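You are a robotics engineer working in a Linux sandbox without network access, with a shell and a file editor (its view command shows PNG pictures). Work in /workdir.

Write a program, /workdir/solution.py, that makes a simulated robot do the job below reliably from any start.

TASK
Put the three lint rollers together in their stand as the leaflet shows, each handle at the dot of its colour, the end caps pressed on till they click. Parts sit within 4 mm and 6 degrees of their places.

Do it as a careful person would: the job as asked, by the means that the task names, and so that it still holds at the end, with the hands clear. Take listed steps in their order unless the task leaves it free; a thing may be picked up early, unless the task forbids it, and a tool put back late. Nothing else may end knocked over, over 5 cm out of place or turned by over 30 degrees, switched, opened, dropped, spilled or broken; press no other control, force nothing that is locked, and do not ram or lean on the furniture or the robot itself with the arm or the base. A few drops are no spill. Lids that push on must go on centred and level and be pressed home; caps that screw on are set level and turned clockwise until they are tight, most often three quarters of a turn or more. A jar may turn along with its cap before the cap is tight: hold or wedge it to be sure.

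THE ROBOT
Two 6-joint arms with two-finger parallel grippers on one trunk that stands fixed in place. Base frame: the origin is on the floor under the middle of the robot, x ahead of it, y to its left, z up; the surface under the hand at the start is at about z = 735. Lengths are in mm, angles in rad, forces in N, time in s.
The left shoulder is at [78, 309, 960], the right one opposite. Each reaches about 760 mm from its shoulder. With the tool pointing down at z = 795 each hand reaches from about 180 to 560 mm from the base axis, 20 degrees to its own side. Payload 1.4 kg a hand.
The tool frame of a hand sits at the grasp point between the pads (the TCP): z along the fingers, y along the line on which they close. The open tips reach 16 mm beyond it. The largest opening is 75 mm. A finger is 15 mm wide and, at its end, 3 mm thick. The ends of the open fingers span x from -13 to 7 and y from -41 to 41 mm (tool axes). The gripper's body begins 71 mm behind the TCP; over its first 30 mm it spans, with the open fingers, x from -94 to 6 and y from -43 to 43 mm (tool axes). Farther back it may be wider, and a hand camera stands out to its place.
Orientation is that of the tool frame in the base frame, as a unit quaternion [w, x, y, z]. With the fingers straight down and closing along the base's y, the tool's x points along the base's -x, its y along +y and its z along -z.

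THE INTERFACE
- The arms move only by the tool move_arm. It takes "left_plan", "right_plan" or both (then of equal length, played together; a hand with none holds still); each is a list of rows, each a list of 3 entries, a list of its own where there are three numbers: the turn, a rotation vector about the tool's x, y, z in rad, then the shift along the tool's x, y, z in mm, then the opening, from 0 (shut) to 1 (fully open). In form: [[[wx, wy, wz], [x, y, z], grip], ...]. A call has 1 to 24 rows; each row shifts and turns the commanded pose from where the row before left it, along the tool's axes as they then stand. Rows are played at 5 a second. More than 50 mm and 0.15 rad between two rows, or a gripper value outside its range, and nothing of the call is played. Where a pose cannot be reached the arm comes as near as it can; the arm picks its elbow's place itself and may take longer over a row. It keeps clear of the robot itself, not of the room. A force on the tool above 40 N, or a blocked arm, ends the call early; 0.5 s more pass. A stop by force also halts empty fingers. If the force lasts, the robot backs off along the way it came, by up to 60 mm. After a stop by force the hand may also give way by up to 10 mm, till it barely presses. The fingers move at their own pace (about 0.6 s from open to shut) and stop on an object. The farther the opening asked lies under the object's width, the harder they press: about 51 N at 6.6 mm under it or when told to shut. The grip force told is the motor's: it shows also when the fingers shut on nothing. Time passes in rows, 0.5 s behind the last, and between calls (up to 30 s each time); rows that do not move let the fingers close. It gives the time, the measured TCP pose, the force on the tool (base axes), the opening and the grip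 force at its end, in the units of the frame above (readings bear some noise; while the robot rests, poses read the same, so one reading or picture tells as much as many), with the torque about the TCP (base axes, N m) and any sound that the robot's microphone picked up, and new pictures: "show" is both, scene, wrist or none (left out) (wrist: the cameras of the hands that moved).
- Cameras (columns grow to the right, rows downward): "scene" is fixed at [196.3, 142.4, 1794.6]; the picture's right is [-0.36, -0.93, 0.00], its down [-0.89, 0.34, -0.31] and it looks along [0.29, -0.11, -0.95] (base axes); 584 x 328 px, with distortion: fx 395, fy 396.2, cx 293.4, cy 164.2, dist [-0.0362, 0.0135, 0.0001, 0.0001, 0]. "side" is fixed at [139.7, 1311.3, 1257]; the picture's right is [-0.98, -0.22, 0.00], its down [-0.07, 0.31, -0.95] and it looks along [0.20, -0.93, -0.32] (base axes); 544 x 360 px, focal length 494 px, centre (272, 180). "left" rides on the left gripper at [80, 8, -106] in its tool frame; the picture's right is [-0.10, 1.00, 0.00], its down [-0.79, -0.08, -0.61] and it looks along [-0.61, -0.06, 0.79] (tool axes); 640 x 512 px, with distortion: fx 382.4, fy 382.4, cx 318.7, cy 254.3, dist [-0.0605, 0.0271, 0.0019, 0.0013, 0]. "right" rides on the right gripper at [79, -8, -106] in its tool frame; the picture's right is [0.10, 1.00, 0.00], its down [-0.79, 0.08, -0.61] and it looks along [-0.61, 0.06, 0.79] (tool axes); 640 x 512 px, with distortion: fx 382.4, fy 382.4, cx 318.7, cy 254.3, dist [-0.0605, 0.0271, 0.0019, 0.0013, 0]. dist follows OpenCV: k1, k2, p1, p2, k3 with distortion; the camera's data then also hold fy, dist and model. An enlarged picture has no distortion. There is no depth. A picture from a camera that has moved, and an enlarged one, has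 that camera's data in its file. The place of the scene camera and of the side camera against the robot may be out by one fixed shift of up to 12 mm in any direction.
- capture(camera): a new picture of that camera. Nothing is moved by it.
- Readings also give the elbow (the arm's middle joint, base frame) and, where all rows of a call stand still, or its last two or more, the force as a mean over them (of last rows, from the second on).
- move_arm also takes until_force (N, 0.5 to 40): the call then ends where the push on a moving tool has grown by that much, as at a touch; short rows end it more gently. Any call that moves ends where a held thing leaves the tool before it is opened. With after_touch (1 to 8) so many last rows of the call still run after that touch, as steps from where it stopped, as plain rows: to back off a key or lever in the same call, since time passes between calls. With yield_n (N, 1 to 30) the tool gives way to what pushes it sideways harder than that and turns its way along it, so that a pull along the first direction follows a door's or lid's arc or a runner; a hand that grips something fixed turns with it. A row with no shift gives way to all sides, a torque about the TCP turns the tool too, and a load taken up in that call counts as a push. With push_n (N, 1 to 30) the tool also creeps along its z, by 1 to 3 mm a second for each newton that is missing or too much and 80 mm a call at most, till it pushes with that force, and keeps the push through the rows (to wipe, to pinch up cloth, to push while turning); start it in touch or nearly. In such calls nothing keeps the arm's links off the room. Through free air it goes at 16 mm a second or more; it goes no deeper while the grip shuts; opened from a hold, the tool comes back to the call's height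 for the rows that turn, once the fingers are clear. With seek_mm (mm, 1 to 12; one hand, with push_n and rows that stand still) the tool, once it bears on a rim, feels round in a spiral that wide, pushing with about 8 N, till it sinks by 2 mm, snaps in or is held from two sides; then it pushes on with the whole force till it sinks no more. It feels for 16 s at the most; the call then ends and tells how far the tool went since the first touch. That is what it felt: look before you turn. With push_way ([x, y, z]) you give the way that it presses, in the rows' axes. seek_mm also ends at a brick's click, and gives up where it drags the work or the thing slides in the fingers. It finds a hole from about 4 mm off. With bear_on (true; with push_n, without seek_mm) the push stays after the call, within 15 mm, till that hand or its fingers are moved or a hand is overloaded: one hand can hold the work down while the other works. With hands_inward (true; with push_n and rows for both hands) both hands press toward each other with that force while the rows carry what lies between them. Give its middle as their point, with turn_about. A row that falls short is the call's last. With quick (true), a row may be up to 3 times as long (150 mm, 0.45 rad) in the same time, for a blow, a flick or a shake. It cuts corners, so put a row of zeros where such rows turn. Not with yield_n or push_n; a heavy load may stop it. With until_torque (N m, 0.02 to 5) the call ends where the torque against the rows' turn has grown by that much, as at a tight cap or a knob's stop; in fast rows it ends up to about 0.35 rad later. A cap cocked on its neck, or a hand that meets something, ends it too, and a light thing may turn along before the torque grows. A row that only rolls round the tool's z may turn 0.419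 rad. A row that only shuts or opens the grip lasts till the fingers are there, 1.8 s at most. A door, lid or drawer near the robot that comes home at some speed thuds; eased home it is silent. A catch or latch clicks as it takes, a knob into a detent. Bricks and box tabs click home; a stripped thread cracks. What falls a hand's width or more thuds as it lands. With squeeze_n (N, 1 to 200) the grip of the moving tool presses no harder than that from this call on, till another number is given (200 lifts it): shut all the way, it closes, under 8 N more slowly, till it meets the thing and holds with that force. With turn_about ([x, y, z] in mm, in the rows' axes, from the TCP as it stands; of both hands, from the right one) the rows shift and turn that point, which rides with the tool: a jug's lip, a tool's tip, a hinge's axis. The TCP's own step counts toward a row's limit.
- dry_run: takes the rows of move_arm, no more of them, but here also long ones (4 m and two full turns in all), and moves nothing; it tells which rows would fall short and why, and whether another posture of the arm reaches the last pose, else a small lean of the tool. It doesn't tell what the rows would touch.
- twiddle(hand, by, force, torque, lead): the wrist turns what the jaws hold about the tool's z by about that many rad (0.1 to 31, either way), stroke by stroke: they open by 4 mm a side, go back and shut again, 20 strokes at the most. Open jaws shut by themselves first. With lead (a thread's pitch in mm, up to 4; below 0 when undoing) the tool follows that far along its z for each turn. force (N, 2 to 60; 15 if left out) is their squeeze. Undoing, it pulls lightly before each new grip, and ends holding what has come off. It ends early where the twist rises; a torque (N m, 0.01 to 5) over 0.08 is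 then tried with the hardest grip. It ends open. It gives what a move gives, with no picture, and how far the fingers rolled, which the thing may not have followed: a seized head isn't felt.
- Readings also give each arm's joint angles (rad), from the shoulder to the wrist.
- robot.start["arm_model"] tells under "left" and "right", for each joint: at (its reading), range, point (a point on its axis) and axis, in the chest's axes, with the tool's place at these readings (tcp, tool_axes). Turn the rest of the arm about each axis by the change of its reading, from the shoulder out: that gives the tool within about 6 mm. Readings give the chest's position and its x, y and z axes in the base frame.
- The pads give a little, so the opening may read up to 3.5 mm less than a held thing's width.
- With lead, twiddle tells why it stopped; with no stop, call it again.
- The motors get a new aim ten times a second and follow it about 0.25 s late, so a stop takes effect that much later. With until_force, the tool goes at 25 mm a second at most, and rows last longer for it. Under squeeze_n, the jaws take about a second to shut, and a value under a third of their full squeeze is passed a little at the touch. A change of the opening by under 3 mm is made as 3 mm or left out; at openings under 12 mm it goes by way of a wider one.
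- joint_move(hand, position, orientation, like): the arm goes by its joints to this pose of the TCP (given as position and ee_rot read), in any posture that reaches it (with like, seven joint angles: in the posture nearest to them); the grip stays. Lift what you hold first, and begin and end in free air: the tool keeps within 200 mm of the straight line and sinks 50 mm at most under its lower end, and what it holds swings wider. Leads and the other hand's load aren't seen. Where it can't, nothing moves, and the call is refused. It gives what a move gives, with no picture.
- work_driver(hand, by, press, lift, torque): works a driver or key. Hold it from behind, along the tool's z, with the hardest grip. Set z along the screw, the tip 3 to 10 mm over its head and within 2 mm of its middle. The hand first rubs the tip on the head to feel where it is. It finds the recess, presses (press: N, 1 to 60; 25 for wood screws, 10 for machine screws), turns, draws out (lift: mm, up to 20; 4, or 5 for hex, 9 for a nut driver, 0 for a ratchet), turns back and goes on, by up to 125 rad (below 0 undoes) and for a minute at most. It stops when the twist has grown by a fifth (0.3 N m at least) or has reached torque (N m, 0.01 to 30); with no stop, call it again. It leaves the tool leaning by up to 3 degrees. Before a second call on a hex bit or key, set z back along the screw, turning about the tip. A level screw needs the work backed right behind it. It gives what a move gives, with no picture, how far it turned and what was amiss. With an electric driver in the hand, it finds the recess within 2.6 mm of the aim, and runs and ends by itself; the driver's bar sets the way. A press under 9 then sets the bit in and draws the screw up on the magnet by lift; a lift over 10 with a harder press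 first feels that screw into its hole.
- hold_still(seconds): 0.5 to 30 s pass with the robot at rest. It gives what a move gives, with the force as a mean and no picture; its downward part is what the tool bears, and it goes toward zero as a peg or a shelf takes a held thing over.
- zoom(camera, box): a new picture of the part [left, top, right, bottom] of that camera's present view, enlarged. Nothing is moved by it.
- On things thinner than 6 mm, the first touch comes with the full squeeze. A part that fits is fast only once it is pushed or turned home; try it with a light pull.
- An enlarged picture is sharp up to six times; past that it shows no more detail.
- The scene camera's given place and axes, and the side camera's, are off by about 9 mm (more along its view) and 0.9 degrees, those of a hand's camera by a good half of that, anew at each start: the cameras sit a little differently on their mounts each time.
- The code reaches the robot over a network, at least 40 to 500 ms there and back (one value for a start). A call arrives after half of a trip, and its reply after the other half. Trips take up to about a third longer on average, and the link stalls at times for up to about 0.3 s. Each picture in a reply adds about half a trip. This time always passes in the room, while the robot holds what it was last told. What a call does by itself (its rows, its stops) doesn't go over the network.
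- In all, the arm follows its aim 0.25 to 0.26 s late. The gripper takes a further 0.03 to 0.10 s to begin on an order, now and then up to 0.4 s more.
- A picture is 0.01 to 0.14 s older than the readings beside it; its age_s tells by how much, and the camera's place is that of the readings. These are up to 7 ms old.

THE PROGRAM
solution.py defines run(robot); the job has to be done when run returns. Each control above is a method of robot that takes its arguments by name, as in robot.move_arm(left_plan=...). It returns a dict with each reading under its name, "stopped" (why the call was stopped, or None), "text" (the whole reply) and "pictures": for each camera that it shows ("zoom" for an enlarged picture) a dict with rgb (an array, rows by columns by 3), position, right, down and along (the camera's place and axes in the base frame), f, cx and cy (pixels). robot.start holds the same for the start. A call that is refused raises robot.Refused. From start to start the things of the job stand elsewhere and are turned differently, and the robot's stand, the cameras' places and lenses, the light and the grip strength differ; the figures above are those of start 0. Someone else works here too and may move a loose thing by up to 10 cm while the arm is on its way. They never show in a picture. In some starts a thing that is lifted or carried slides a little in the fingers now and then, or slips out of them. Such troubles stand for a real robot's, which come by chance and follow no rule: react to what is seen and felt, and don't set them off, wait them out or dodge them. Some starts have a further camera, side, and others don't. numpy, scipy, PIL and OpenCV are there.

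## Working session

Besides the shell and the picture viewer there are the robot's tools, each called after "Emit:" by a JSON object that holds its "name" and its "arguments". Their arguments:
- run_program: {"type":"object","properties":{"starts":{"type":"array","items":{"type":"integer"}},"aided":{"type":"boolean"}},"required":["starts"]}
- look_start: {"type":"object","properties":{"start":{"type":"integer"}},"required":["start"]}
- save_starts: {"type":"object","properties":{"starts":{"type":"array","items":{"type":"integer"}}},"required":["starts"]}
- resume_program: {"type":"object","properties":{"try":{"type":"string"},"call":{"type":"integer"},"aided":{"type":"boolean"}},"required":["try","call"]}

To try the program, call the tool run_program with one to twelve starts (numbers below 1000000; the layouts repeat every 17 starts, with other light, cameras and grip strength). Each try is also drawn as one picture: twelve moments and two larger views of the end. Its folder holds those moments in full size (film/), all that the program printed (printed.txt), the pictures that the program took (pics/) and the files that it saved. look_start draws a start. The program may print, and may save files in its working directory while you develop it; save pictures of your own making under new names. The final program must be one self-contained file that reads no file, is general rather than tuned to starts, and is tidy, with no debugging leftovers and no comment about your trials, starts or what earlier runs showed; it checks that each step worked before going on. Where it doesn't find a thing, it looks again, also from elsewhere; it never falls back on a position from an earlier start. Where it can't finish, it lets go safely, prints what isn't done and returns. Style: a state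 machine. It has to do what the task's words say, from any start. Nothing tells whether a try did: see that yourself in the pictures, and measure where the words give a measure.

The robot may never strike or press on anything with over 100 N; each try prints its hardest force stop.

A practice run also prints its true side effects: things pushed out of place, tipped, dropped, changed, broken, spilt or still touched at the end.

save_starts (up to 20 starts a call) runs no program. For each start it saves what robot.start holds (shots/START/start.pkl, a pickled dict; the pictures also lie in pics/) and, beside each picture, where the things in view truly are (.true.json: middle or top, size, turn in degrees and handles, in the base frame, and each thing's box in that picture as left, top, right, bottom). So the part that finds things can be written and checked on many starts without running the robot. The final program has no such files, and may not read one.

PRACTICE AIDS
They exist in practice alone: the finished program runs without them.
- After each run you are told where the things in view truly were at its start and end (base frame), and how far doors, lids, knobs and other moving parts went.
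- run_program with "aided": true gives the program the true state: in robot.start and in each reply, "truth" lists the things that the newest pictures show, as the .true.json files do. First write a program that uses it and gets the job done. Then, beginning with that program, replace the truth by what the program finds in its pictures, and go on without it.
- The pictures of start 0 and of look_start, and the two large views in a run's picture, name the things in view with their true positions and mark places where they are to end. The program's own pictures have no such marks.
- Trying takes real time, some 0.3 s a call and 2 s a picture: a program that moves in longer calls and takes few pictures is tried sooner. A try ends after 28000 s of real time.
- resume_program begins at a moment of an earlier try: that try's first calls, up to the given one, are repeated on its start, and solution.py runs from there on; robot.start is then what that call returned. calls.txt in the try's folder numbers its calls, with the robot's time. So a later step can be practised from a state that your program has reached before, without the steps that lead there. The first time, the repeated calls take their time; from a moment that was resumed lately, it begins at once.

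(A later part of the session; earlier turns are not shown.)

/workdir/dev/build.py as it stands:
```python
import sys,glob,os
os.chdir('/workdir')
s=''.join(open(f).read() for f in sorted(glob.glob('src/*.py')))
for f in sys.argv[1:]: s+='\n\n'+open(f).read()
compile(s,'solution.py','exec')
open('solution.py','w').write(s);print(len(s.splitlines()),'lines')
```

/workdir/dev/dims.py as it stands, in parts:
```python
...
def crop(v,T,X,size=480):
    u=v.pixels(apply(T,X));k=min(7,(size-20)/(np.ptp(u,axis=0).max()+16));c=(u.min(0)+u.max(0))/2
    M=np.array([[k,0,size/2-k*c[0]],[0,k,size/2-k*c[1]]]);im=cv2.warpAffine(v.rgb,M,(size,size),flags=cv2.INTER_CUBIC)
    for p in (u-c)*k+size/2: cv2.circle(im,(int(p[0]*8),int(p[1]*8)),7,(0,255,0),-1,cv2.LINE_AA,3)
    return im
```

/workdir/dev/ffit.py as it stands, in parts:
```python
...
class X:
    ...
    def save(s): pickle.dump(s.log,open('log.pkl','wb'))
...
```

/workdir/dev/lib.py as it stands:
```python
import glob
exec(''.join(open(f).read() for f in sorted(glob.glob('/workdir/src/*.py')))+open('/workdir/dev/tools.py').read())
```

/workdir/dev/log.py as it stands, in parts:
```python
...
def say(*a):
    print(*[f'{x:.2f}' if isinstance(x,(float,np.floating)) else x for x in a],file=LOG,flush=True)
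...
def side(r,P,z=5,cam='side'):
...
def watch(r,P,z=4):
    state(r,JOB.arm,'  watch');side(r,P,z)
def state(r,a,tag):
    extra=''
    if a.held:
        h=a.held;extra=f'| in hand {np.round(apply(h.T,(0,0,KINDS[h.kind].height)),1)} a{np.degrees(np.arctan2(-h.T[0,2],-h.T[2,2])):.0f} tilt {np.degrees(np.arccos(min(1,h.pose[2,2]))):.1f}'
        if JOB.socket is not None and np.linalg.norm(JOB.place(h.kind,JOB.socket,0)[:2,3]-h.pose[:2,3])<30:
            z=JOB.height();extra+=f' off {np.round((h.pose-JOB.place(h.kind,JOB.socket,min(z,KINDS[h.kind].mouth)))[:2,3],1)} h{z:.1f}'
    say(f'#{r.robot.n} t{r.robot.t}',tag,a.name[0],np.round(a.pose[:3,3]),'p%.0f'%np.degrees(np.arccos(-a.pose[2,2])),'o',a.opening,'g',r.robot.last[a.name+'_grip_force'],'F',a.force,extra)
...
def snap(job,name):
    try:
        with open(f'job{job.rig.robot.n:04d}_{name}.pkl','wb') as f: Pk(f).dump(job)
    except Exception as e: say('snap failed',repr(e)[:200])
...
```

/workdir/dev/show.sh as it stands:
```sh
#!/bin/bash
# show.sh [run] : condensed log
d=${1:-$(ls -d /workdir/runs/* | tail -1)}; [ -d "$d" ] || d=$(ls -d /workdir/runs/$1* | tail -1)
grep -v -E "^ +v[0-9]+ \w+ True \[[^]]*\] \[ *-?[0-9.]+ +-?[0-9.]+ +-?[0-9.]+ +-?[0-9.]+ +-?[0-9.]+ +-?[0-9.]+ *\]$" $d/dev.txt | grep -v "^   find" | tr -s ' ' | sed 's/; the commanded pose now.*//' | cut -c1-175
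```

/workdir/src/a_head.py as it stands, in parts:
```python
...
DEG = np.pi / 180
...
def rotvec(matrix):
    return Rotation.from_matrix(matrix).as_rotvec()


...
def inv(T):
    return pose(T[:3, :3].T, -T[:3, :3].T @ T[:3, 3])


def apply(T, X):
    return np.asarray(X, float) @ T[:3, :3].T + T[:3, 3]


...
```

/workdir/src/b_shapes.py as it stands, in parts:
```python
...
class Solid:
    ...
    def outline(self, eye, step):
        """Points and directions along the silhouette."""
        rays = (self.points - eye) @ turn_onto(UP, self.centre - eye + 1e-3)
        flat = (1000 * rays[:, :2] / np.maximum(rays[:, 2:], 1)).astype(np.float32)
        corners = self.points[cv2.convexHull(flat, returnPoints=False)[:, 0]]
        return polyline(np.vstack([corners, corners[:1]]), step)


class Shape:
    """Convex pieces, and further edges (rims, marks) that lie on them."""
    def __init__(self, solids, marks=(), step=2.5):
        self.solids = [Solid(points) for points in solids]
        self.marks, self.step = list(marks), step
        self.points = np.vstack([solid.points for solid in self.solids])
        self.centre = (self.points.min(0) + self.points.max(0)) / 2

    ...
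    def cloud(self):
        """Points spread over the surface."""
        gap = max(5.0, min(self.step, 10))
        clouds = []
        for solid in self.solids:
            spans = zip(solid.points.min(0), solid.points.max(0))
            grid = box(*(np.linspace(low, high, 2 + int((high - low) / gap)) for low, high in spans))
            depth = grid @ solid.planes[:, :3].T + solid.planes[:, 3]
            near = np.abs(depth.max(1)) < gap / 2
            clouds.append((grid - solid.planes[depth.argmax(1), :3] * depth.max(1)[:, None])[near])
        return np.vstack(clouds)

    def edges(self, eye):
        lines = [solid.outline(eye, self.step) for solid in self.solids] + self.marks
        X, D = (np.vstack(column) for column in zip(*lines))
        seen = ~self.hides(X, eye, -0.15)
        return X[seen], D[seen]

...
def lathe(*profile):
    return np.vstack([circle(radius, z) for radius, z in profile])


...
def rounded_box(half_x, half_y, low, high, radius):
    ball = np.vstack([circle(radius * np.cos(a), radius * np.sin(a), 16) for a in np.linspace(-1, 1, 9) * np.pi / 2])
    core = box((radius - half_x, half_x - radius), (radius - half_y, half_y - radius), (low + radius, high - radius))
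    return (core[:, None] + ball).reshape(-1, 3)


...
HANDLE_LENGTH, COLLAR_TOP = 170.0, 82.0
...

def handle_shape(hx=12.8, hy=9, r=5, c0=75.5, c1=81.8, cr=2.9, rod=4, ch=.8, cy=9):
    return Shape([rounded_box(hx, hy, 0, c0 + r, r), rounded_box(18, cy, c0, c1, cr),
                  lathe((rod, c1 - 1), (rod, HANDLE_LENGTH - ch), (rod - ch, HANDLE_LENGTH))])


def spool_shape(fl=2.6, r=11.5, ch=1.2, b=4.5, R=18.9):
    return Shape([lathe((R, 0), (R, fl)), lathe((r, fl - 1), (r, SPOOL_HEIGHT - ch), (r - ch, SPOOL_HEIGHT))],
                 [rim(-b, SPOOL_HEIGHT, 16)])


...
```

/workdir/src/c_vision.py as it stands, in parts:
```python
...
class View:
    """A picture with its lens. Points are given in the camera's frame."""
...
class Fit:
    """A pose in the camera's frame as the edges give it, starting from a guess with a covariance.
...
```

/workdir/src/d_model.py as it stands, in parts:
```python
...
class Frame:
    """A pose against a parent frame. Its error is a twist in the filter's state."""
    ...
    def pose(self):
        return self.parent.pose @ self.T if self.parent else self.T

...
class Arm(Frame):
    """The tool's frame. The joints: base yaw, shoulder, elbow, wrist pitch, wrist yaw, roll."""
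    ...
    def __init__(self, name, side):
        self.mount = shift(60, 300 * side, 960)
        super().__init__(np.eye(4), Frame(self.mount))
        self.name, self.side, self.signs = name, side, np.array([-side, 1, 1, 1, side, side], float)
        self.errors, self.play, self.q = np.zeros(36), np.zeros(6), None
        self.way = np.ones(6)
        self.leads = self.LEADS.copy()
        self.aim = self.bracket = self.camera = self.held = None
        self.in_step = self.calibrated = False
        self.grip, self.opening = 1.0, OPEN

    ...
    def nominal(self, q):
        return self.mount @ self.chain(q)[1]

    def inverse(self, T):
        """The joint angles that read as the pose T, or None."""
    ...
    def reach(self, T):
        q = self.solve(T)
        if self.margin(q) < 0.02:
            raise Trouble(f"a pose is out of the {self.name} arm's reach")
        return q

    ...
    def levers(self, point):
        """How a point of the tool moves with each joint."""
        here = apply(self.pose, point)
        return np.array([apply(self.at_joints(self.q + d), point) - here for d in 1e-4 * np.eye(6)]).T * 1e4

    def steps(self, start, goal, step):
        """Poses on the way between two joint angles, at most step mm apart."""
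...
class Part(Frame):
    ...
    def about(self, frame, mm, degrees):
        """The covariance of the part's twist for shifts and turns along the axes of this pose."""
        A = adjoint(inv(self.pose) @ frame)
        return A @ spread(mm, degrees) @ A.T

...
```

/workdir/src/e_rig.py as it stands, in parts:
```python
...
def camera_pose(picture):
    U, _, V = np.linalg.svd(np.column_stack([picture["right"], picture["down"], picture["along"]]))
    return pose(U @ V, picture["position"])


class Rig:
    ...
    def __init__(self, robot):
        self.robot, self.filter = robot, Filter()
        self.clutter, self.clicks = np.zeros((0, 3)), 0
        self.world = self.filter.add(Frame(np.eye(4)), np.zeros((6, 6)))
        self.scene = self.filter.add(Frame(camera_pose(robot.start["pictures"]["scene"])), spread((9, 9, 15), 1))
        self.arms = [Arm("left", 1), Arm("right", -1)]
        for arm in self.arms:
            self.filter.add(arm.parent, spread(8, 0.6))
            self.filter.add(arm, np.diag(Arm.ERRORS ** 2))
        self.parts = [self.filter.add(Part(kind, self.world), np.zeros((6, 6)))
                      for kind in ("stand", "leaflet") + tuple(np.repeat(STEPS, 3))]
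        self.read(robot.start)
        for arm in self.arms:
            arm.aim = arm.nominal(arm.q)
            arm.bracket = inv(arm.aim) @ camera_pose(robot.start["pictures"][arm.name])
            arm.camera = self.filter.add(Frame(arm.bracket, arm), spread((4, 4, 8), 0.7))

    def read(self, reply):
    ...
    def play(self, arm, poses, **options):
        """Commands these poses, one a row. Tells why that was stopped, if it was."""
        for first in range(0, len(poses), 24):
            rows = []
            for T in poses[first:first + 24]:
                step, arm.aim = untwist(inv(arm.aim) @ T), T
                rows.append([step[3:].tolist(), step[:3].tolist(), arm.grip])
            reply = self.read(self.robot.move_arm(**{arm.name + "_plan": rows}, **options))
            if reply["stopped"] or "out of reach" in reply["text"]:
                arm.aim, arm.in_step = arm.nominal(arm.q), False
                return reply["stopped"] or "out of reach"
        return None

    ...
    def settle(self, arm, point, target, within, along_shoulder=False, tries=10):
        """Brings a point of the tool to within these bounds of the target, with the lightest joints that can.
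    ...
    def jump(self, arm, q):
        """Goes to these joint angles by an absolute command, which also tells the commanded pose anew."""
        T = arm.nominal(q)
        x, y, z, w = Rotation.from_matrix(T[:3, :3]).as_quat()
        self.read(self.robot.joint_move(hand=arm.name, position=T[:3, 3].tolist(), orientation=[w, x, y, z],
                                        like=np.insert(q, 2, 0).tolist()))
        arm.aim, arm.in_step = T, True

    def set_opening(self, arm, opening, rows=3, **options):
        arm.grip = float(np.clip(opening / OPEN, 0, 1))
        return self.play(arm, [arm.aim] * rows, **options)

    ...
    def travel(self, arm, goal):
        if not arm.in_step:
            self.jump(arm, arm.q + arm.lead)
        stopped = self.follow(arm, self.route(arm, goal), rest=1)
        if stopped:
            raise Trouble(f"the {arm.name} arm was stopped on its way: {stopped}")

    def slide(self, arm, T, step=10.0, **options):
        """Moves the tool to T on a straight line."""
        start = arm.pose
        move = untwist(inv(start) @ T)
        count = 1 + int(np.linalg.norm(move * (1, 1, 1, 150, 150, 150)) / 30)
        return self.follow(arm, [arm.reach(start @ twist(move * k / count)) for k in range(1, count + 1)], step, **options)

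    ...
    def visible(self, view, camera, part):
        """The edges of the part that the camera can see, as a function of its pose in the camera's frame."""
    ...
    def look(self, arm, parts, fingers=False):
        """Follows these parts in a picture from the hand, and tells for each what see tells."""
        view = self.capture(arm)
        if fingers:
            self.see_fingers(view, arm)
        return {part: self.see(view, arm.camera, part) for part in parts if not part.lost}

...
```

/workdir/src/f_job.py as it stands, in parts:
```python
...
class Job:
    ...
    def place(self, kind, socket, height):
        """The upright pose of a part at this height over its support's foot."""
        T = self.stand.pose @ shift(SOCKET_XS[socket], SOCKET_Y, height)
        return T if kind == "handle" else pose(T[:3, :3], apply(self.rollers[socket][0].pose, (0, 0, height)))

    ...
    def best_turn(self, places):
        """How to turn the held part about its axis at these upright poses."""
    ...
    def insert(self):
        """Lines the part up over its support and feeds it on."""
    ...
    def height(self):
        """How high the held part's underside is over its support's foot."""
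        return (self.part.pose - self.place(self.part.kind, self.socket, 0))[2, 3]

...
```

```bash
cd /workdir; cat > dev/sub.py <<'EOF'
A,B,C,D,E,F=['/workdir/src/'+n for n in('a_head.py','b_shapes.py','c_vision.py','d_model.py','e_rig.py','f_job.py')]
L='/workdir/dev/log.py'
def sub(path,a,b,n=1):
    s=open(path).read();assert s.count(a)>=1,(path,a);open(path,'w').write(s.replace(a,b) if n==0 else s.replace(a,b,n))
def between(path,a,b,new):
    s=open(path).read();i=s.index(a);j=s.index(b,i);open(path,'w').write(s[:i]+new+s[j:])
EOF
python3 - <<'EOF'
exec(open('/workdir/dev/sub.py').read())
sub(E,"arm.aim, arm.in_step = arm.nominal(arm.q), False","arm.aim = arm.nominal(arm.q)")
sub(E,"arm.aim, arm.in_step = T, True","arm.aim = T")
sub(E,"""        if not arm.in_step:
            self.jump(arm, arm.q + arm.lead)
""","""        self.jump(arm, np.clip(arm.q + arm.lead / 2, Arm.LOW + 0.01, Arm.HIGH - 0.01))
""")
sub(D,"self.in_step = self.calibrated = False","self.calibrated = False")
sub(B,"""        self.marks, self.step = list(marks), step""","""        self.marks, self.steps = list(marks), np.broadcast_to(step, len(solids))""")
sub(B,"gap = max(5.0, min(self.step, 10))","gap = np.clip(self.steps[0], 5, 10)")
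sub(B,"[solid.outline(eye, self.step) for solid in self.solids]","[solid.outline(eye, step) for solid, step in zip(self.solids, self.steps)]")
between(B,"def handle_shape","def spool_shape",'''def handle_shape():
    tip = lathe((4, HANDLE_LENGTH - 10), (4, HANDLE_LENGTH - 0.8), (3.2, HANDLE_LENGTH))
    return Shape([rounded_box(12.8, 9, 0, 80.5, 5), rounded_box(18, 9, 75.5, 81.8, 2.9),
                  lathe((4, 81), (4, HANDLE_LENGTH - 9)), tip], step=(2.5, 2.5, 2.5, 0.7))


''')
EOF
sed -n '/def outline/,/return polyline/p' src/b_shapes.py
cat >> dev/log.py <<'EOF'
def side_check(job):
    """lateral offset (along the side picture's right) between the held part's foot and the support's top, by the side camera"""
    r=job.rig;part=job.part;c=r.robot.start['pictures'].get('side')
    if c is None: return
    side(r,part.pose[:3,3],6);v=View(CUR['pic']);cam=Frame(camera_pose(c));res=[]
    roller=job.rollers[job.socket];sup=roller[-1] if roller else None
    if sup is None: return
    f0=Fit(v,r.visible(v,cam,sup),inv(cam.pose)@sup.pose,sup.about(pose(p=sup.middle),15,1));C=sup.pose@inv(f0.T);cam=Frame(C)
    for p,z in((part,0),(roller[0],170) if part.kind!='refill' else (roller[1],79)):
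        f=Fit(v,r.visible(v,cam,p),inv(C)@p.pose,p.about(pose(p=apply(p.pose,(0,0,z))),2.5,1));res.append((apply(f.T,(0,0,z))-apply(f.guess,(0,0,z)),f.count,f.share))
    say('   SIDE err(right,down)',(res[0][0]-res[1][0])[:2],[(x[1],round(x[2],2)) for x in res],f0.share)
EOF
cat > dev/x7.py <<'EOF'
def experiment(job):
    r=job.rig;a=job.arm;part=job.part;a.leads=a.LEADS.copy()
    for job.socket in (2,1,0,2,1,0):
        around=[job.stand]+job.rollers[job.socket]+[part]
        turn=job.best_turn([job.place('cap',job.socket,h) for h in (161,200)])
        tool=lambda h:job.place('cap',job.socket,h)@turn@inv(part.T)
        r.travel(a,a.reach(tool(205)));r.look(a,around);r.slide(a,tool(188));r.look(a,around)
        r.slide(a,tool(180),step=4);r.look(a,around)
        r.settle(a,part.T[:3,3],job.place('cap',job.socket,170)[:3,3],(.6,.6,1),True);state(r,a,'hover');side_check(job)
        r.slide(a,tool(205))
EOF
python3 dev/build.py dev/log.py dev/x7.py
```

```text
    def outline(self, eye, step):
        """Points and directions along the silhouette."""
        rays = (self.points - eye) @ turn_onto(UP, self.centre - eye + 1e-3)
        flat = (1000 * rays[:, :2] / np.maximum(rays[:, 2:], 1)).astype(np.float32)
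        corners = self.points[cv2.convexHull(flat, returnPoints=False)[:, 0]]
        return polyline(np.vstack([corners, corners[:1]]), step)
1549 lines
```

Emit:
{"name": "resume_program", "arguments": {"try": "020_start0", "call": 427, "aided": true}}

```text
start 0: the program ran to its end; ended at 601 s after 71 calls; force stops 0; side effects: roller cap0 is still touched; picture: runs/024_start0/film.png
truly, at the start (base frame, mm): roller stand middle [540.0, 132.0, 758.0], turned 100.0 degrees; red roller handle middle [515.0, 408.0, 744.0], turned -90.0 degrees; roller spool middle [437.0, 156.0, 774.0], turned 160.0 degrees; sticky refill middle [397.0, -49.0, 772.0], turned -113.0 degrees; yellow roller handle middle [511.0, 469.0, 744.0], turned -86.0 degrees; roller spool middle [403.0, 247.0, 774.0], turned 26.0 degrees; sticky refill middle [356.0, -175.0, 772.0], turned -139.0 degrees; blue roller handle middle [489.0, 329.0, 744.0], turned -80.0 degrees; roller spool middle [485.0, -71.0, 774.0], turned 125.0 degrees; sticky refill middle [651.0, -181.0, 772.0], turned 52.0 degrees; roller end cap middle [428.0, 74.0, 741.0], turned -88.0 degrees; roller end cap middle [356.0, 47.0, 741.0], turned 1.0 degrees; roller end cap middle [562.0, -148.0, 741.0], turned 170.0 degrees; pot lid middle [425.0, -250.0, 740.0], turned -90.0 degrees; bottle cap middle [425.0, -320.0, 747.0], turned -90.0 degrees; pot lid middle [500.0, -250.0, 740.0], turned -90.0 degrees
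truly, at the end (base frame, mm): roller stand middle [540.0, 132.0, 758.0], turned 100.0 degrees; red roller handle middle [544.0, 59.0, 828.0], turned -80.0 degrees; roller spool middle [545.0, 59.0, 864.0], turned -178.0 degrees; sticky refill middle [546.0, 59.0, 865.0], turned -61.0 degrees; yellow roller handle middle [532.0, 131.0, 828.0], turned -79.0 degrees; roller spool middle [532.0, 131.0, 864.0], turned 7.0 degrees; sticky refill middle [520.0, 202.0, 865.0], turned -39.0 degrees; blue roller handle middle [520.0, 202.0, 828.0], turned -80.0 degrees; roller spool middle [519.0, 202.0, 864.0], turned 161.0 degrees; sticky refill middle [533.0, 131.0, 865.0], turned 62.0 degrees; roller end cap middle [544.0, 59.0, 950.0], turned -57.0 degrees; roller end cap middle [356.0, 47.0, 741.0], turned 1.0 degrees; roller end cap middle [562.0, -148.0, 741.0], turned 170.0 degrees; lint roller leaflet middle [723.0, 168.0, 868.0], turned -92.0 degrees; toothbrush handle middle [410.0, -610.0, 770.0], turned -90.0 degrees; lip balm middle [405.0, -680.0, 766.0], turned -90.0 degrees
```

```bash
cd /workdir; grep -v "stand0" runs/024_start0/dev.txt | cut -c1-170 | tr -s ' ' | awk 'NR<14 || !/^ v/'
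```

```text
 v430 handle1 True [37 1.00 u1.00 s0] [-0.4 -0.4 0.4 -0.1 0. -0. ]
 v430 refill0 True [90 0.98 u0.92 s4] [ 0.2 1.2 0.8 0.4 0. -0.7]
 v430 cap0 True [59 0.97 u0.92 s1] [ 0.2 -0.2 -0.1 0.2 -0. 0.9]
 v432 handle1 True [37 1.00 u1.00 s0] [ 0. -0. -0.1 0. 0. 0.2]
 v432 refill0 True [96 0.93 u0.81 s1] [ 0.1 0.4 0.2 0.1 0. -1.1]
 v432 cap0 True [59 0.95 u0.84 s2] [ 0. -0.1 -0.1 -0.1 0.1 -8.7]
 v434 refill0 True [87 0.93 u0.81 s2] [-0. 0.2 0.3 -0. -0.1 -0.3]
 v434 cap0 True [58 0.95 u0.87 s1] [-0. -0. -0. -0.1 0. -7.1]
 settle True 3 [-1.1 2. 7.3] -> [0.6 0.1 7.2]
#437 t542.6 hover l [520. 225. 938.] p35 o 35.00 g 29.10 F [0.2 0.4 0. ] | in hand [ 0.7 -0. 11.5] a35 tilt 0.4 off [0.6 0.1] h177.2
 SIDE err(right,down) [-0.02 -0.63] [(np.int64(55), np.float64(0.64)), (np.int64(28), np.float64(1.0))] 0.96
 v442 handle0 True [31 0.86 u0.84 s0] [ 0.3 -0.2 -0.1 0.1 0. 0. ]
 v442 refill2 True [100 0.89 u0.47 s8] [-0.5 -0.9 -1.5 0.7 -0.4 -0.8]
 settle True 5 [-2.3 -0.4 7.8] -> [ 0.3 -0.3 8. ]
#451 t556.9 hover l [534. 154. 939.] p35 o 35.00 g 28.50 F [ 0.2 0.6 -0.1] | in hand [ 0.6 -0. 11.6] a35 tilt 0.2 off [ 0.3 -0.3] h178.0
 SIDE err(right,down) [-0.84 -0.17] [(np.int64(52), np.float64(0.6)), (np.int64(35), np.float64(0.97))] 0.89
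 settle True 4 [-1.5 -1. 13.7] -> [ 0.4 -0.6 13.5]
#464 t569.6 hover l [548. 84. 945.] p35 o 35.00 g 29.10 F [-0.6 1.7 -1.3] | in hand [ 0.6 -0.1 11.6] a35 tilt 0.4 off [ 0.4 -0.6] h183.5
 SIDE err(right,down) [ 0.35 -0.29] [(np.int64(55), np.float64(0.64)), (np.int64(36), np.float64(1.0))] 0.98
 settle True 1 [-2.9 1.4 3.1] -> [ 0.2 -0.3 4.4]
#474 t578.5 hover l [520. 224. 936.] p35 o 35.00 g 28.90 F [ 1. -0.3 0. ] | in hand [ 0.6 -0. 11.6] a35 tilt 0.5 off [ 0.2 -0.3] h174.4
 SIDE err(right,down) [-0.15 -0.74] [(np.int64(52), np.float64(0.6)), (np.int64(15), np.float64(1.0))] 0.93
 settle True 2 [-2.1 1.4 5. ] -> [ 0. -0.1 6.6]
#485 t588.8 hover l [534. 155. 938.] p35 o 35.00 g 29.50 F [ 0.5 -0.2 0.5] | in hand [ 0.6 -0. 11.6] a35 tilt 0.3 off [ 0. -0.1] h176.6
 SIDE err(right,down) [ 0.37 -0.92] [(np.int64(48), np.float64(0.56)), (np.int64(26), np.float64(1.0))] 0.95
 settle True 2 [-4.2 -0.6 2.5] -> [ 0.6 -0.1 4.6]
#496 t598.8 hover l [549. 84. 936.] p35 o 35.00 g 29.00 F [-1.7 1. -2.5] | in hand [ 0.6 -0.1 11.6] a35 tilt 0.4 off [ 0.6 -0.1] h174.6
 SIDE err(right,down) [ 0.65 -0.36] [(np.int64(52), np.float64(0.6)), (np.int64(17), np.float64(1.0))] 0.95
END real 74.29
```

```bash
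cd /workdir; cat > dev/x7.py <<'EOF'
def jac(a):
    N=a.nominal(a.q)
    return np.array([np.r_[(a.nominal(a.q+e)-N)[:3,3]/1000,rotvec(a.nominal(a.q+e)[:3,:3]@N[:3,:3].T)] for e in 1e-4*np.eye(6)])*1e4
def experiment(job):
    r=job.rig;a=job.arm;part=job.part;a.leads=a.LEADS.copy()
    job.insert();snap(job,'seat')
    K=np.array([80,80,80,16,16,16.])
    foot=part.T[:3,3];q0=a.q.copy();lev=a.levers(foot)/1000
    for F in (3,6,9,12,15,18,21,24):
        c=q0+a.leads.mean(0)-lev[2]*F/K
        ps=a.steps(a.inverse(a.aim),c,4);s=r.play(a,ps+ps[-1:]*3);L=r.robot.last
        w=np.r_[L.get('left_mean force',L['left_wrist_force']),L['left_wrist_torque']];dq=a.inverse(a.aim)-a.q
        say('F',F,s,'w',w,'dq',dq/DEG,'K',np.round(-jac(a)@w/(dq+1e-5)),[(k,L[k]) for k in L if k not in r.robot.start and 'left' not in k and 'right' not in k])
        watch(r,part.pose[:3,3],6)
        if s or abs(job.height()-162)>9 or np.linalg.norm((part.pose-job.place('cap',job.socket,170))[:2,3])>9: break
    ps=a.steps(a.inverse(a.aim),a.q,4);r.play(a,ps)
    r.look(a,[job.stand]+job.rollers[job.socket]+[part]);watch(r,part.pose[:3,3],6)
    r.set_opening(a,56);watch(r,part.pose[:3,3],6)
EOF
python3 dev/build.py dev/log.py dev/x7.py
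```

```text
1557 lines
```

Emit:
{"name": "resume_program", "arguments": {"try": "020_start0", "call": 427, "aided": true}}

```text
start 0: the program ran to its end; ended at 566 s after 34 calls; force stops 0; side effects: none; picture: runs/025_start0/film.png
truly, at the start (base frame, mm): roller stand middle [540.0, 132.0, 758.0], turned 100.0 degrees; red roller handle middle [515.0, 408.0, 744.0], turned -90.0 degrees; roller spool middle [437.0, 156.0, 774.0], turned 160.0 degrees; sticky refill middle [397.0, -49.0, 772.0], turned -113.0 degrees; yellow roller handle middle [511.0, 469.0, 744.0], turned -86.0 degrees; roller spool middle [403.0, 247.0, 774.0], turned 26.0 degrees; sticky refill middle [356.0, -175.0, 772.0], turned -139.0 degrees; blue roller handle middle [489.0, 329.0, 744.0], turned -80.0 degrees; roller spool middle [485.0, -71.0, 774.0], turned 125.0 degrees; sticky refill middle [651.0, -181.0, 772.0], turned 52.0 degrees; roller end cap middle [428.0, 74.0, 741.0], turned -88.0 degrees; roller end cap middle [356.0, 47.0, 741.0], turned 1.0 degrees; roller end cap middle [562.0, -148.0, 741.0], turned 170.0 degrees; pot lid middle [425.0, -250.0, 740.0], turned -90.0 degrees; bottle cap middle [425.0, -320.0, 747.0], turned -90.0 degrees; pot lid middle [500.0, -250.0, 740.0], turned -90.0 degrees
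truly, at the end (base frame, mm): roller stand middle [540.0, 132.0, 758.0], turned 100.0 degrees; red roller handle middle [544.0, 60.0, 828.0], turned -80.0 degrees; roller spool middle [544.0, 61.0, 864.0], turned -178.0 degrees; sticky refill middle [545.0, 60.0, 865.0], turned -61.0 degrees; yellow roller handle middle [532.0, 131.0, 828.0], turned -79.0 degrees; roller spool middle [532.0, 131.0, 864.0], turned 7.0 degrees; sticky refill middle [520.0, 202.0, 865.0], turned -39.0 degrees; blue roller handle middle [520.0, 202.0, 828.0], turned -80.0 degrees; roller spool middle [519.0, 202.0, 864.0], turned 161.0 degrees; sticky refill middle [533.0, 131.0, 865.0], turned 62.0 degrees; roller end cap middle [544.0, 61.0, 912.0], turned -58.0 degrees; roller end cap middle [356.0, 47.0, 741.0], turned 1.0 degrees; roller end cap middle [562.0, -148.0, 741.0], turned 170.0 degrees; lint roller leaflet middle [723.0, 168.0, 868.0], turned -92.0 degrees; toothbrush handle middle [410.0, -610.0, 770.0], turned -90.0 degrees; conditioner bottle middle [580.0, -240.0, 774.0], turned -96.0 degrees
```

```bash
cd /workdir; bash dev/show.sh 025 | cut -c1-200
```

```text
#427 t530.5 INSERT cap0 l [436. 97. 788.] p35 o 35.00 g 0.10 F [-0.5 -0.3 -0.9] | in hand [ 0.9 -0.1 11.2] a35 tilt 0.4
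 settle True 3 [-1.7 0.8 6.4] -> [ 0.2 -0.5 4.3]
#437 t542.7 watch l [548. 84. 935.] p35 o 35.00 g 29.00 F [-1. 0.3 -0.4] | in hand [ 0.8 -0. 11.4] a35 tilt 0.4 off [ 0.2 -0.4] h173.3
#439 t544.6 watch l [547. 85. 924.] p34 o 35.00 g 29.00 F [0.8 0.6 1.8] | in hand [ 0.8 -0. 11.4] a35 tilt 1.4 off [-1.2 0.4] h162.5
F 3 None w [ 1.1 -0.62 2.75 -0.02 -0.01 0.01] dq [-0.12 1.18 0.53 1.61 -0.16 -0.01] K [ 13. 73. 135. 19. -8. 79.] []
#441 t546.5 watch l [548. 85. 923.] p34 o 35.00 g 29.40 F [ 1. -0.1 3.8] | in hand [ 0.8 -0. 11.4] a35 tilt 1.3 off [-0.8 0.3] h161.9
F 6 None w [-0.44 0.43 5.28 0.02 -0.05 -0.03] dq [-0.02 2.23 1.17 3.09 -0.09 -0.02] K [-221. 70. 82. 7. 25. -155.] []
#443 t548.8 watch l [549. 84. 922.] p34 o 35.00 g 29.10 F [-0.6 0.5 6. ] | in hand [ 0.8 -0. 11.4] a35 tilt 1.1 off [0.3 0.1] h161.1
F 9 None w [ 0.42 -0.17 9.24 0. -0.01 0.01] dq [-0.07 3.37 1.73 4.55 -0.14 -0.03] K [-22. 82. 107. 11. -2. -0.] []
#445 t551.0 watch l [549. 84. 922.] p34 o 35.00 g 29.20 F [-0.2 -0.1 8.8] | in hand [ 0.8 -0. 11.4] a35 tilt 0.9 off [ 1. -0.1] h160.6
F 12 None w [-1.69 0.9 10.54 -0.02 -0.01 -0.01] dq [0.06 4.2 2.94 5.24 0.04 0.08] K [24. 73. 61. 5. 43. 1.] []
#447 t553.3 watch l [550. 84. 921.] p34 o 35.00 g 28.60 F [-0.8 0.3 11. ] | in hand [ 0.8 -0. 11.4] a35 tilt 1.1 off [1.3 0. ] h159.7
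F 15 None w [-1.27 1.06 14.62 0. -0.05 0. ] dq [0.05 5.44 3.22 7. 0. 0.07] K [ 243. 80. 82. 8. -680. 25.] []
#449 t555.6 watch l [550. 84. 920.] p34 o 35.00 g 28.70 F [-1.1 0.8 14. ] | in hand [ 0.8 -0. 11.4] a35 tilt 0.8 off [ 2. -0.1] h158.9
F 18 None w [-0.69 0.5 17.04 0.01 -0.03 -0.01] dq [0.05 6.47 3.87 8.49 0.08 0.06] K [80. 78. 83. 9. -3. 30.] []
#451 t557.9 watch l [551. 84. 919.] p34 o 35.00 g 28.60 F [-1. 0.7 16.8] | in hand [ 0.8 -0. 11.4] a35 tilt 0.7 off [ 3. -0.6] h157.9
F 21 None w [-1.55 1.62 18.64 -0.05 -0.07 0.02] dq [0.01 7.42 4.64 9.96 0.13 0.11] K [3018. 75. 73. 7. -39. 7.] []
#453 t560.2 watch l [553. 83. 918.] p35 o 35.00 g 29.00 F [-0.4 1.6 17.4] | in hand [ 0.8 -0. 11.4] a35 tilt 0.4 off [ 4.3 -1.3] h156.9
 #455 move_arm stopped in row 8 (left hand): the arm was blocked; the commanded pose is now the measured one | stops so far: 1 stopped in row 8 (left hand): the arm was blocke
F 24 stopped in row 8 (left hand): the arm was blocked; the commanded pose is now the measured one w [-0.18 0.38 21.65 0.01 -0.03 0.01] dq [ 0. -0. 0. -0. 0. 0.] K [ 15374. 11
#455 t563.0 watch l [558. 81. 921.] p36 o 35.00 g 28.90 F [-1.5 0.7 5.3] | in hand [ 0.8 -0. 11.4] a35 tilt 1.1 off [10.2 -3.9] h160.1
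 #457 move_arm None | stops so far: 1
 v458 refill1 True [31 0.38 u0.02 s2] [67 0.86 u0.52 s23] [-0.3 -2.2 1.1 3.1 -1.7 1.3]
 v458 cap0 True [28 0.70 u0.19 s2] [40 0.98 u0.54 s1] [ 1.2 -2.2 0.5 2.9 2.6 -0.2]
#458 t564.0 watch l [557. 81. 921.] p36 o 35.00 g 29.20 F [-1.1 0.2 4.2] | in hand [-2. -0. 12.8] a39 tilt 3.1 off [11.2 -5.1] h160.5
 #460 move_arm None | stops so far: 1
#460 t566.1 watch l [555. 81. 921.] p35 o 55.90 g 0.10 F [-1.2 1.5 0.4] | in hand [-2. -0. 12.8] a39 tilt 3.6 off [ 9.3 -4.5] h159.9
END real 89.51
```

View /workdir/runs/025_start0/film.png

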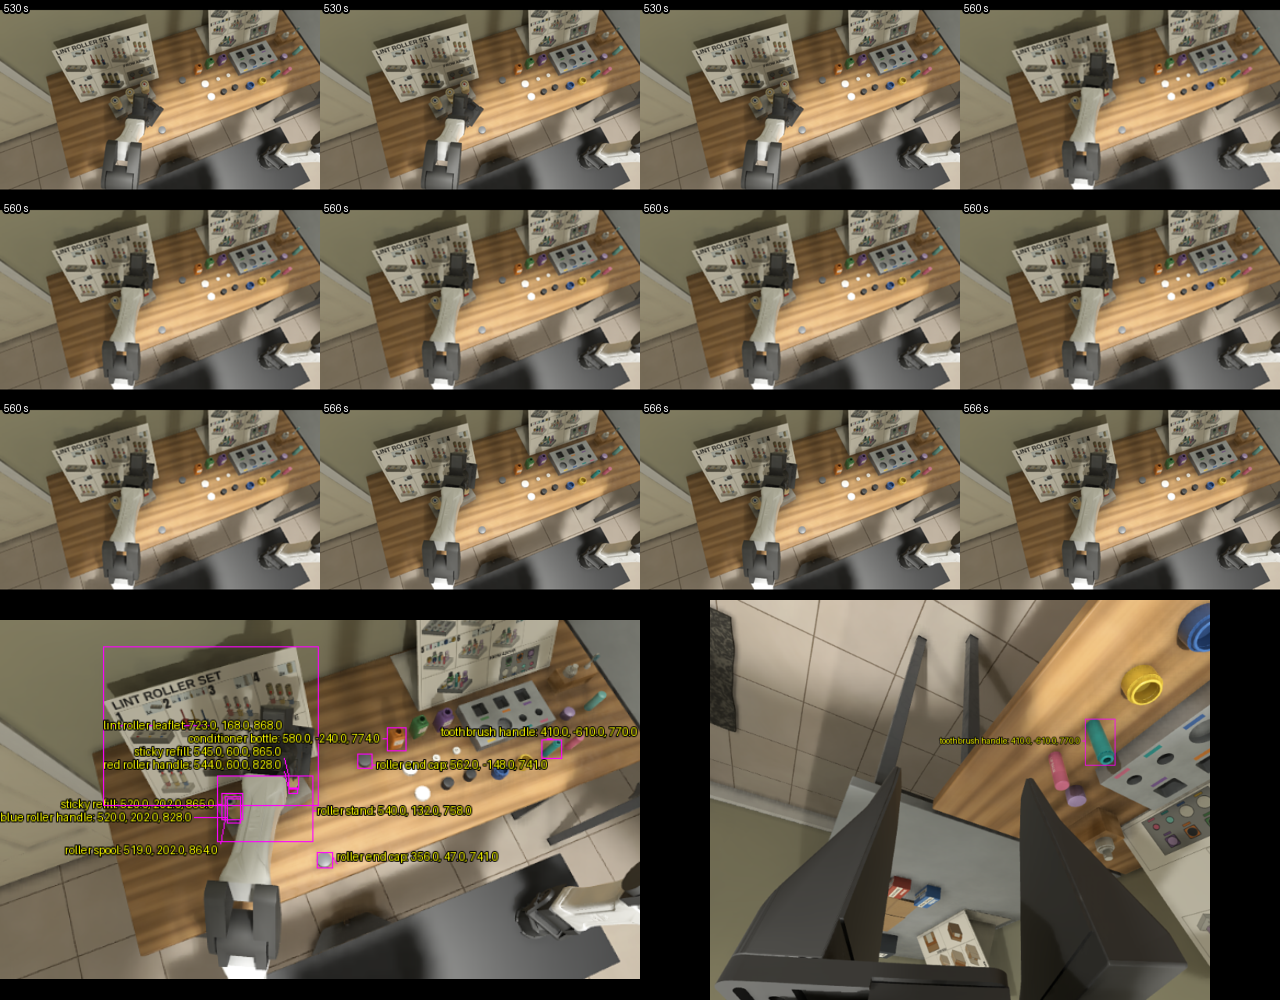

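```bash
cd /workdir; R=runs/025_start0; ls $R/s*.jpg | tr '\n' ' '; python3 - <<'EOF'
from PIL import Image
import glob
fs=sorted(glob.glob('/workdir/runs/025_start0/s0*.jpg'));fs=[fs[i] for i in (0,1,4,8,9,11)]
M=Image.new('RGB',(1440,640))
for k,f in enumerate(fs): M.paste(Image.open(f).crop((170,40,330,146+0)).resize((480,320),Image.LANCZOS),(k%3*480,k//3*320))
M.save('/workdir/tmp/m.png')
EOF
```

```text
runs/025_start0/s0438.jpg runs/025_start0/s0440.jpg runs/025_start0/s0442.jpg runs/025_start0/s0444.jpg runs/025_start0/s0446.jpg runs/025_start0/s0448.jpg runs/025_start0/s0450.jpg runs/025_start0/s0452.jpg runs/025_start0/s0454.jpg runs/025_start0/s0456.jpg runs/025_start0/s0459.jpg runs/025_start0/s0461.jpg 
```

View /workdir/tmp/m.png

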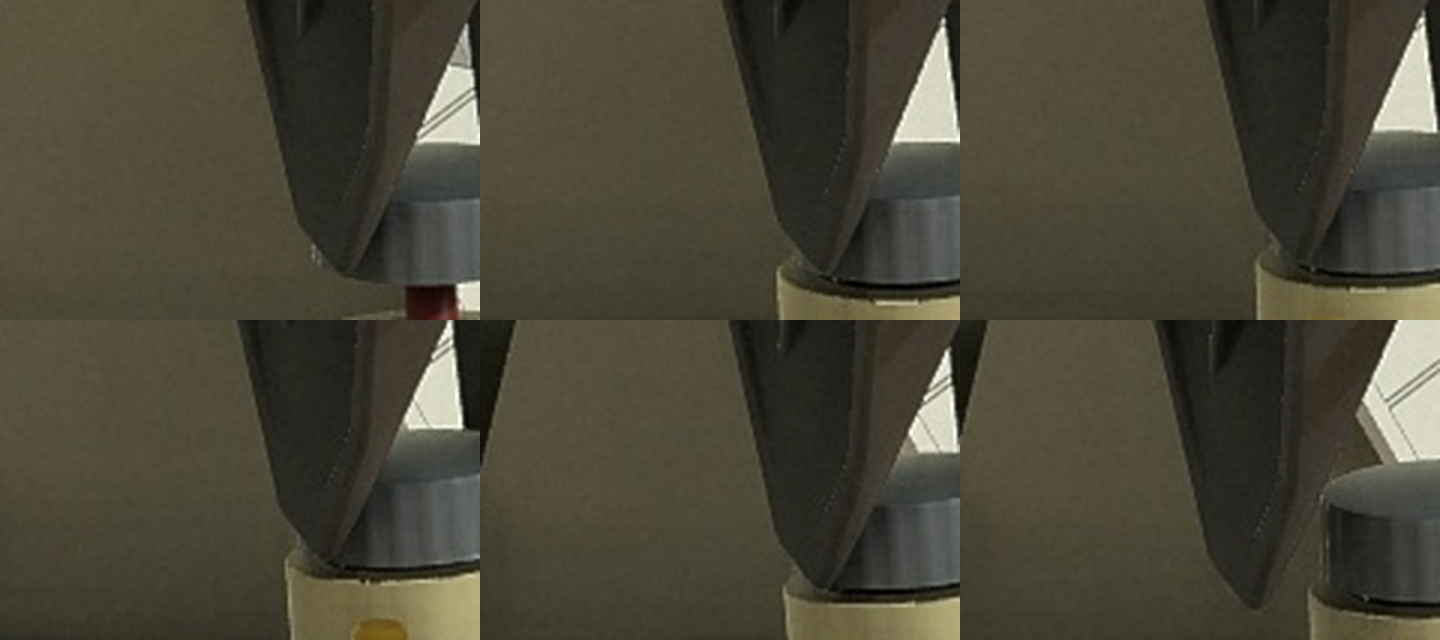

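```bash
cd /workdir; ls runs/025_start0/job*; cat > dev/x7.py <<'EOF'
def experiment(job):
    r=job.rig;a=job.arm;part=job.part
    K=np.array([80,80,80,10,10,10.])
    foot=part.T[:3,3];q0=a.q.copy();lev=a.levers(foot)/1000;say(lev)
    for F,step,rest in ((12,20,2),(22,48,0),(0,20,2),(28,48,0),(0,20,2),(34,48,0),(0,20,2)):
        c=q0+a.leads.mean(0)-lev[2]*F/K
        ps=a.steps(a.inverse(a.aim),c,step);s=r.play(a,ps+ps[-1:]*rest);L=r.robot.last
        w=np.r_[L.get('left_mean force',L['left_wrist_force']),L['left_wrist_torque']];dq=a.inverse(a.aim)-a.q
        say('F',F,len(ps),s,'w',w,'dq',dq/DEG,[(k,L[k]) for k in L if k not in r.robot.start and 'force' not in k and 'allow' not in k])
        watch(r,part.pose[:3,3],6)
        if F==22: say(L['text'])
        if abs(job.height()-162)>12 or np.linalg.norm((part.pose-job.place('cap',job.socket,170))[:2,3])>14: break
    r.set_opening(a,56);watch(r,part.pose[:3,3],6)
EOF
ls runs/025_start0/job0440_seat.pkl > tmp/resume && cp -n runs/020_start0/first.pkl runs/025_start0/; echo /workdir/runs/025_start0/job0440_seat.pkl > tmp/resume; python3 dev/build.py dev/log.py dev/x7.py
```

```text
runs/025_start0/job0427_insert.pkl
runs/025_start0/job0440_seat.pkl
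1552 lines
```

Emit:
{"name": "resume_program", "arguments": {"try": "025_start0", "call": 440, "aided": true}}

```text
start 0: the program ran to its end; ended at 559 s after 16 calls; force stops 0; side effects: none; picture: runs/026_start0/film.png
truly, at the start (base frame, mm): roller stand middle [540.0, 132.0, 758.0], turned 100.0 degrees; red roller handle middle [515.0, 408.0, 744.0], turned -90.0 degrees; roller spool middle [437.0, 156.0, 774.0], turned 160.0 degrees; sticky refill middle [397.0, -49.0, 772.0], turned -113.0 degrees; yellow roller handle middle [511.0, 469.0, 744.0], turned -86.0 degrees; roller spool middle [403.0, 247.0, 774.0], turned 26.0 degrees; sticky refill middle [356.0, -175.0, 772.0], turned -139.0 degrees; blue roller handle middle [489.0, 329.0, 744.0], turned -80.0 degrees; roller spool middle [485.0, -71.0, 774.0], turned 125.0 degrees; sticky refill middle [651.0, -181.0, 772.0], turned 52.0 degrees; roller end cap middle [428.0, 74.0, 741.0], turned -88.0 degrees; roller end cap middle [356.0, 47.0, 741.0], turned 1.0 degrees; roller end cap middle [562.0, -148.0, 741.0], turned 170.0 degrees; pot lid middle [425.0, -250.0, 740.0], turned -90.0 degrees; bottle cap middle [425.0, -320.0, 747.0], turned -90.0 degrees; pot lid middle [500.0, -250.0, 740.0], turned -90.0 degrees
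truly, at the end (base frame, mm): roller stand middle [540.0, 132.0, 758.0], turned 100.0 degrees; red roller handle middle [545.0, 60.0, 828.0], turned -80.0 degrees; roller spool middle [544.0, 60.0, 864.0], turned -177.0 degrees; sticky refill middle [545.0, 60.0, 865.0], turned -61.0 degrees; yellow roller handle middle [532.0, 131.0, 828.0], turned -79.0 degrees; roller spool middle [532.0, 131.0, 864.0], turned 7.0 degrees; sticky refill middle [520.0, 202.0, 865.0], turned -39.0 degrees; blue roller handle middle [520.0, 202.0, 828.0], turned -80.0 degrees; roller spool middle [519.0, 202.0, 864.0], turned 161.0 degrees; sticky refill middle [533.0, 131.0, 865.0], turned 62.0 degrees; roller end cap middle [545.0, 60.0, 912.0], turned -57.0 degrees; roller end cap middle [356.0, 47.0, 741.0], turned 1.0 degrees; roller end cap middle [562.0, -148.0, 741.0], turned 170.0 degrees; lint roller leaflet middle [723.0, 168.0, 868.0], turned -92.0 degrees; toothbrush handle middle [410.0, -610.0, 770.0], turned -90.0 degrees; lip balm middle [405.0, -680.0, 766.0], turned -90.0 degrees
```

```bash
cd /workdir; bash dev/show.sh 026 | cut -c1-200
```

```text
[[-0.23 -0.05 -0.23 -0.22 0.08 -0.02]
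 [-0.5 0.03 0.11 0.1 0.17 -0.04]
 [-0.01 -0.53 -0.35 -0.1 -0.01 0. ]]
F 12 4 None w [ 1.39 -0.51 11.76 -0.07 -0.07 0.03] dq [0.01 4.33 2.94 7.13 0.11 0.06] []
#441 t546.5 watch l [547. 86. 921.] p33 o 35.00 g 28.60 F [ 2. -0.1 10.7] | in hand [ 0.8 -0. 11.4] a35 tilt 1.7 off [-1.4 1.3] h159.7
 #443 move_arm None | heard: snap
F 22 2 None w [ 1.4 -1.2 20.3 -0.1 -0.25 -0.02] dq [-0.12 8.02 4.99 12.09 0.3 -0.1 ] [('heard', 'snap')]
#443 t547.6 watch l [542. 87. 916.] p32 o 35.20 g 29.50 F [ 1.4 -1.2 20.3] | in hand [ 0.8 -0. 11.4] a35 tilt 3.0 off [-6.6 2.8] h154.5
time: 547.6
left_position: [535.1, 66.1, 910.4]
left_ee_rot: [0.241, 0.255, 0.935, -0.062]
left_wrist_force: [1.4, -1.2, 20.3]
left_wrist_torque: [-0.1, -0.25, -0.02]
left_opening: 35.2
left_grip_force: 29.5
left_joint angles: [0.454, 0.752, 0.0, 1.101, 0.785, 1.541, -0.07]
left_elbow: [240.1, 212.1, 1153.0]
right_position: [182.3, -559.6, 1004.6]
right_ee_rot: [0.11, 0.532, 0.836, -0.073]
right_wrist_force: [-0.2, 0.2, -1.1]
right_wrist_torque: [0.04, -0.01, 0.03]
right_opening: 53.8
right_grip_force: 0.1
right_joint angles: [-1.127, -0.017, 0.0, 1.733, 1.161, 1.576, 0.005]
right_elbow: [66.7, -313.8, 1224.0]
left joints allow a turn about the tool's z of: [1.92, -2.094]
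chest position: [-0.2, 0.0, 960.3]
chest axes: [[1.0, 0.0, 0.0003], [0.0, 1.0, 0.0], [-0.0003, 0.0, 1.0]]
heard: snap
F 0 8 None w [-0.67 0.75 -0.58 -0.02 -0.04 -0.01] dq [-0.05 -0.09 -0.15 0.39 -0.23 -0.23] []
#445 t550.3 watch l [547. 85. 922.] p34 o 35.00 g 29.00 F [-1.2 1.3 -1.3] | in hand [ 0.8 -0. 11.4] a35 tilt 1.5 off [-1.5 0.2] h160.6
 #447 move_arm stopped in row 5 (left hand): the arm was blocked; the commanded pose is now the measured one | stops so far: 1 stopped in row 5 (left hand): the arm was blocke
F 28 5 stopped in row 5 (left hand): the arm was blocked; the commanded pose is now the measured one w [ 1.3 0.1 0.7 -0.03 -0.21 0. ] dq [ 0. -0. 0. -0. 0. 0.] [('stops so far
#447 t552.5 watch l [549. 84. 921.] p33 o 35.00 g 28.70 F [1.3 0.1 0.7] | in hand [ 0.8 -0. 11.4] a35 tilt 1.7 off [ 0.5 -0. ] h159.2
 #449 move_arm None | stops so far: 1
F 0 1 None w [ 1.88 -0.64 1.18 -0.04 -0.11 -0.02] dq [-0.11 -0.78 0.83 -0.29 -0.53 0. ] [('stops so far', 1)]
#449 t553.8 watch l [548. 85. 921.] p33 o 35.00 g 29.10 F [ 1. -0.4 0.8] | in hand [ 0.8 -0. 11.4] a35 tilt 1.8 off [-0.1 0.4] h159.3
 #451 move_arm stopped in row 6 (left hand): the arm was blocked (hand on something outside); the commanded pose is now the measured one | heard: pop stops so far: 2 stopped i
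F 34 6 stopped in row 6 (left hand): the arm was blocked (hand on something outside); the commanded pose is now the measured one w [ 0.3 0.7 0.4 -0.03 -0.05 -0.01] dq [ 0. -0.
#451 t555.9 watch l [554. 83. 921.] p36 o 35.20 g 29.50 F [0.3 0.7 0.4] | in hand [ 0.8 -0. 11.4] a35 tilt 0.7 off [ 6.1 -1.5] h160.1
 #453 move_arm None | stops so far: 2
F 0 1 None w [-0.02 0.28 1.66 -0.02 -0.07 0.02] dq [-0.04 0.23 -0.74 -0.39 -0.52 0.28] [('stops so far', 2)]
#453 t557.4 watch l [543. 88. 920.] p33 o 35.20 g 29.50 F [ 0.6 -0.4 1.1] | in hand [ 0.8 -0. 11.4] a35 tilt 2.5 off [-5.6 3.5] h158.7
 #455 move_arm None | stops so far: 2
#455 t559.0 watch l [535. 91. 916.] p30 o 56.10 g 0.10 F [-1.7 0.7 0.6] | in hand [ 0.8 -0. 11.4] a35 tilt 4.7 off [-14. 7.3] h154.4
END real 50.04
```

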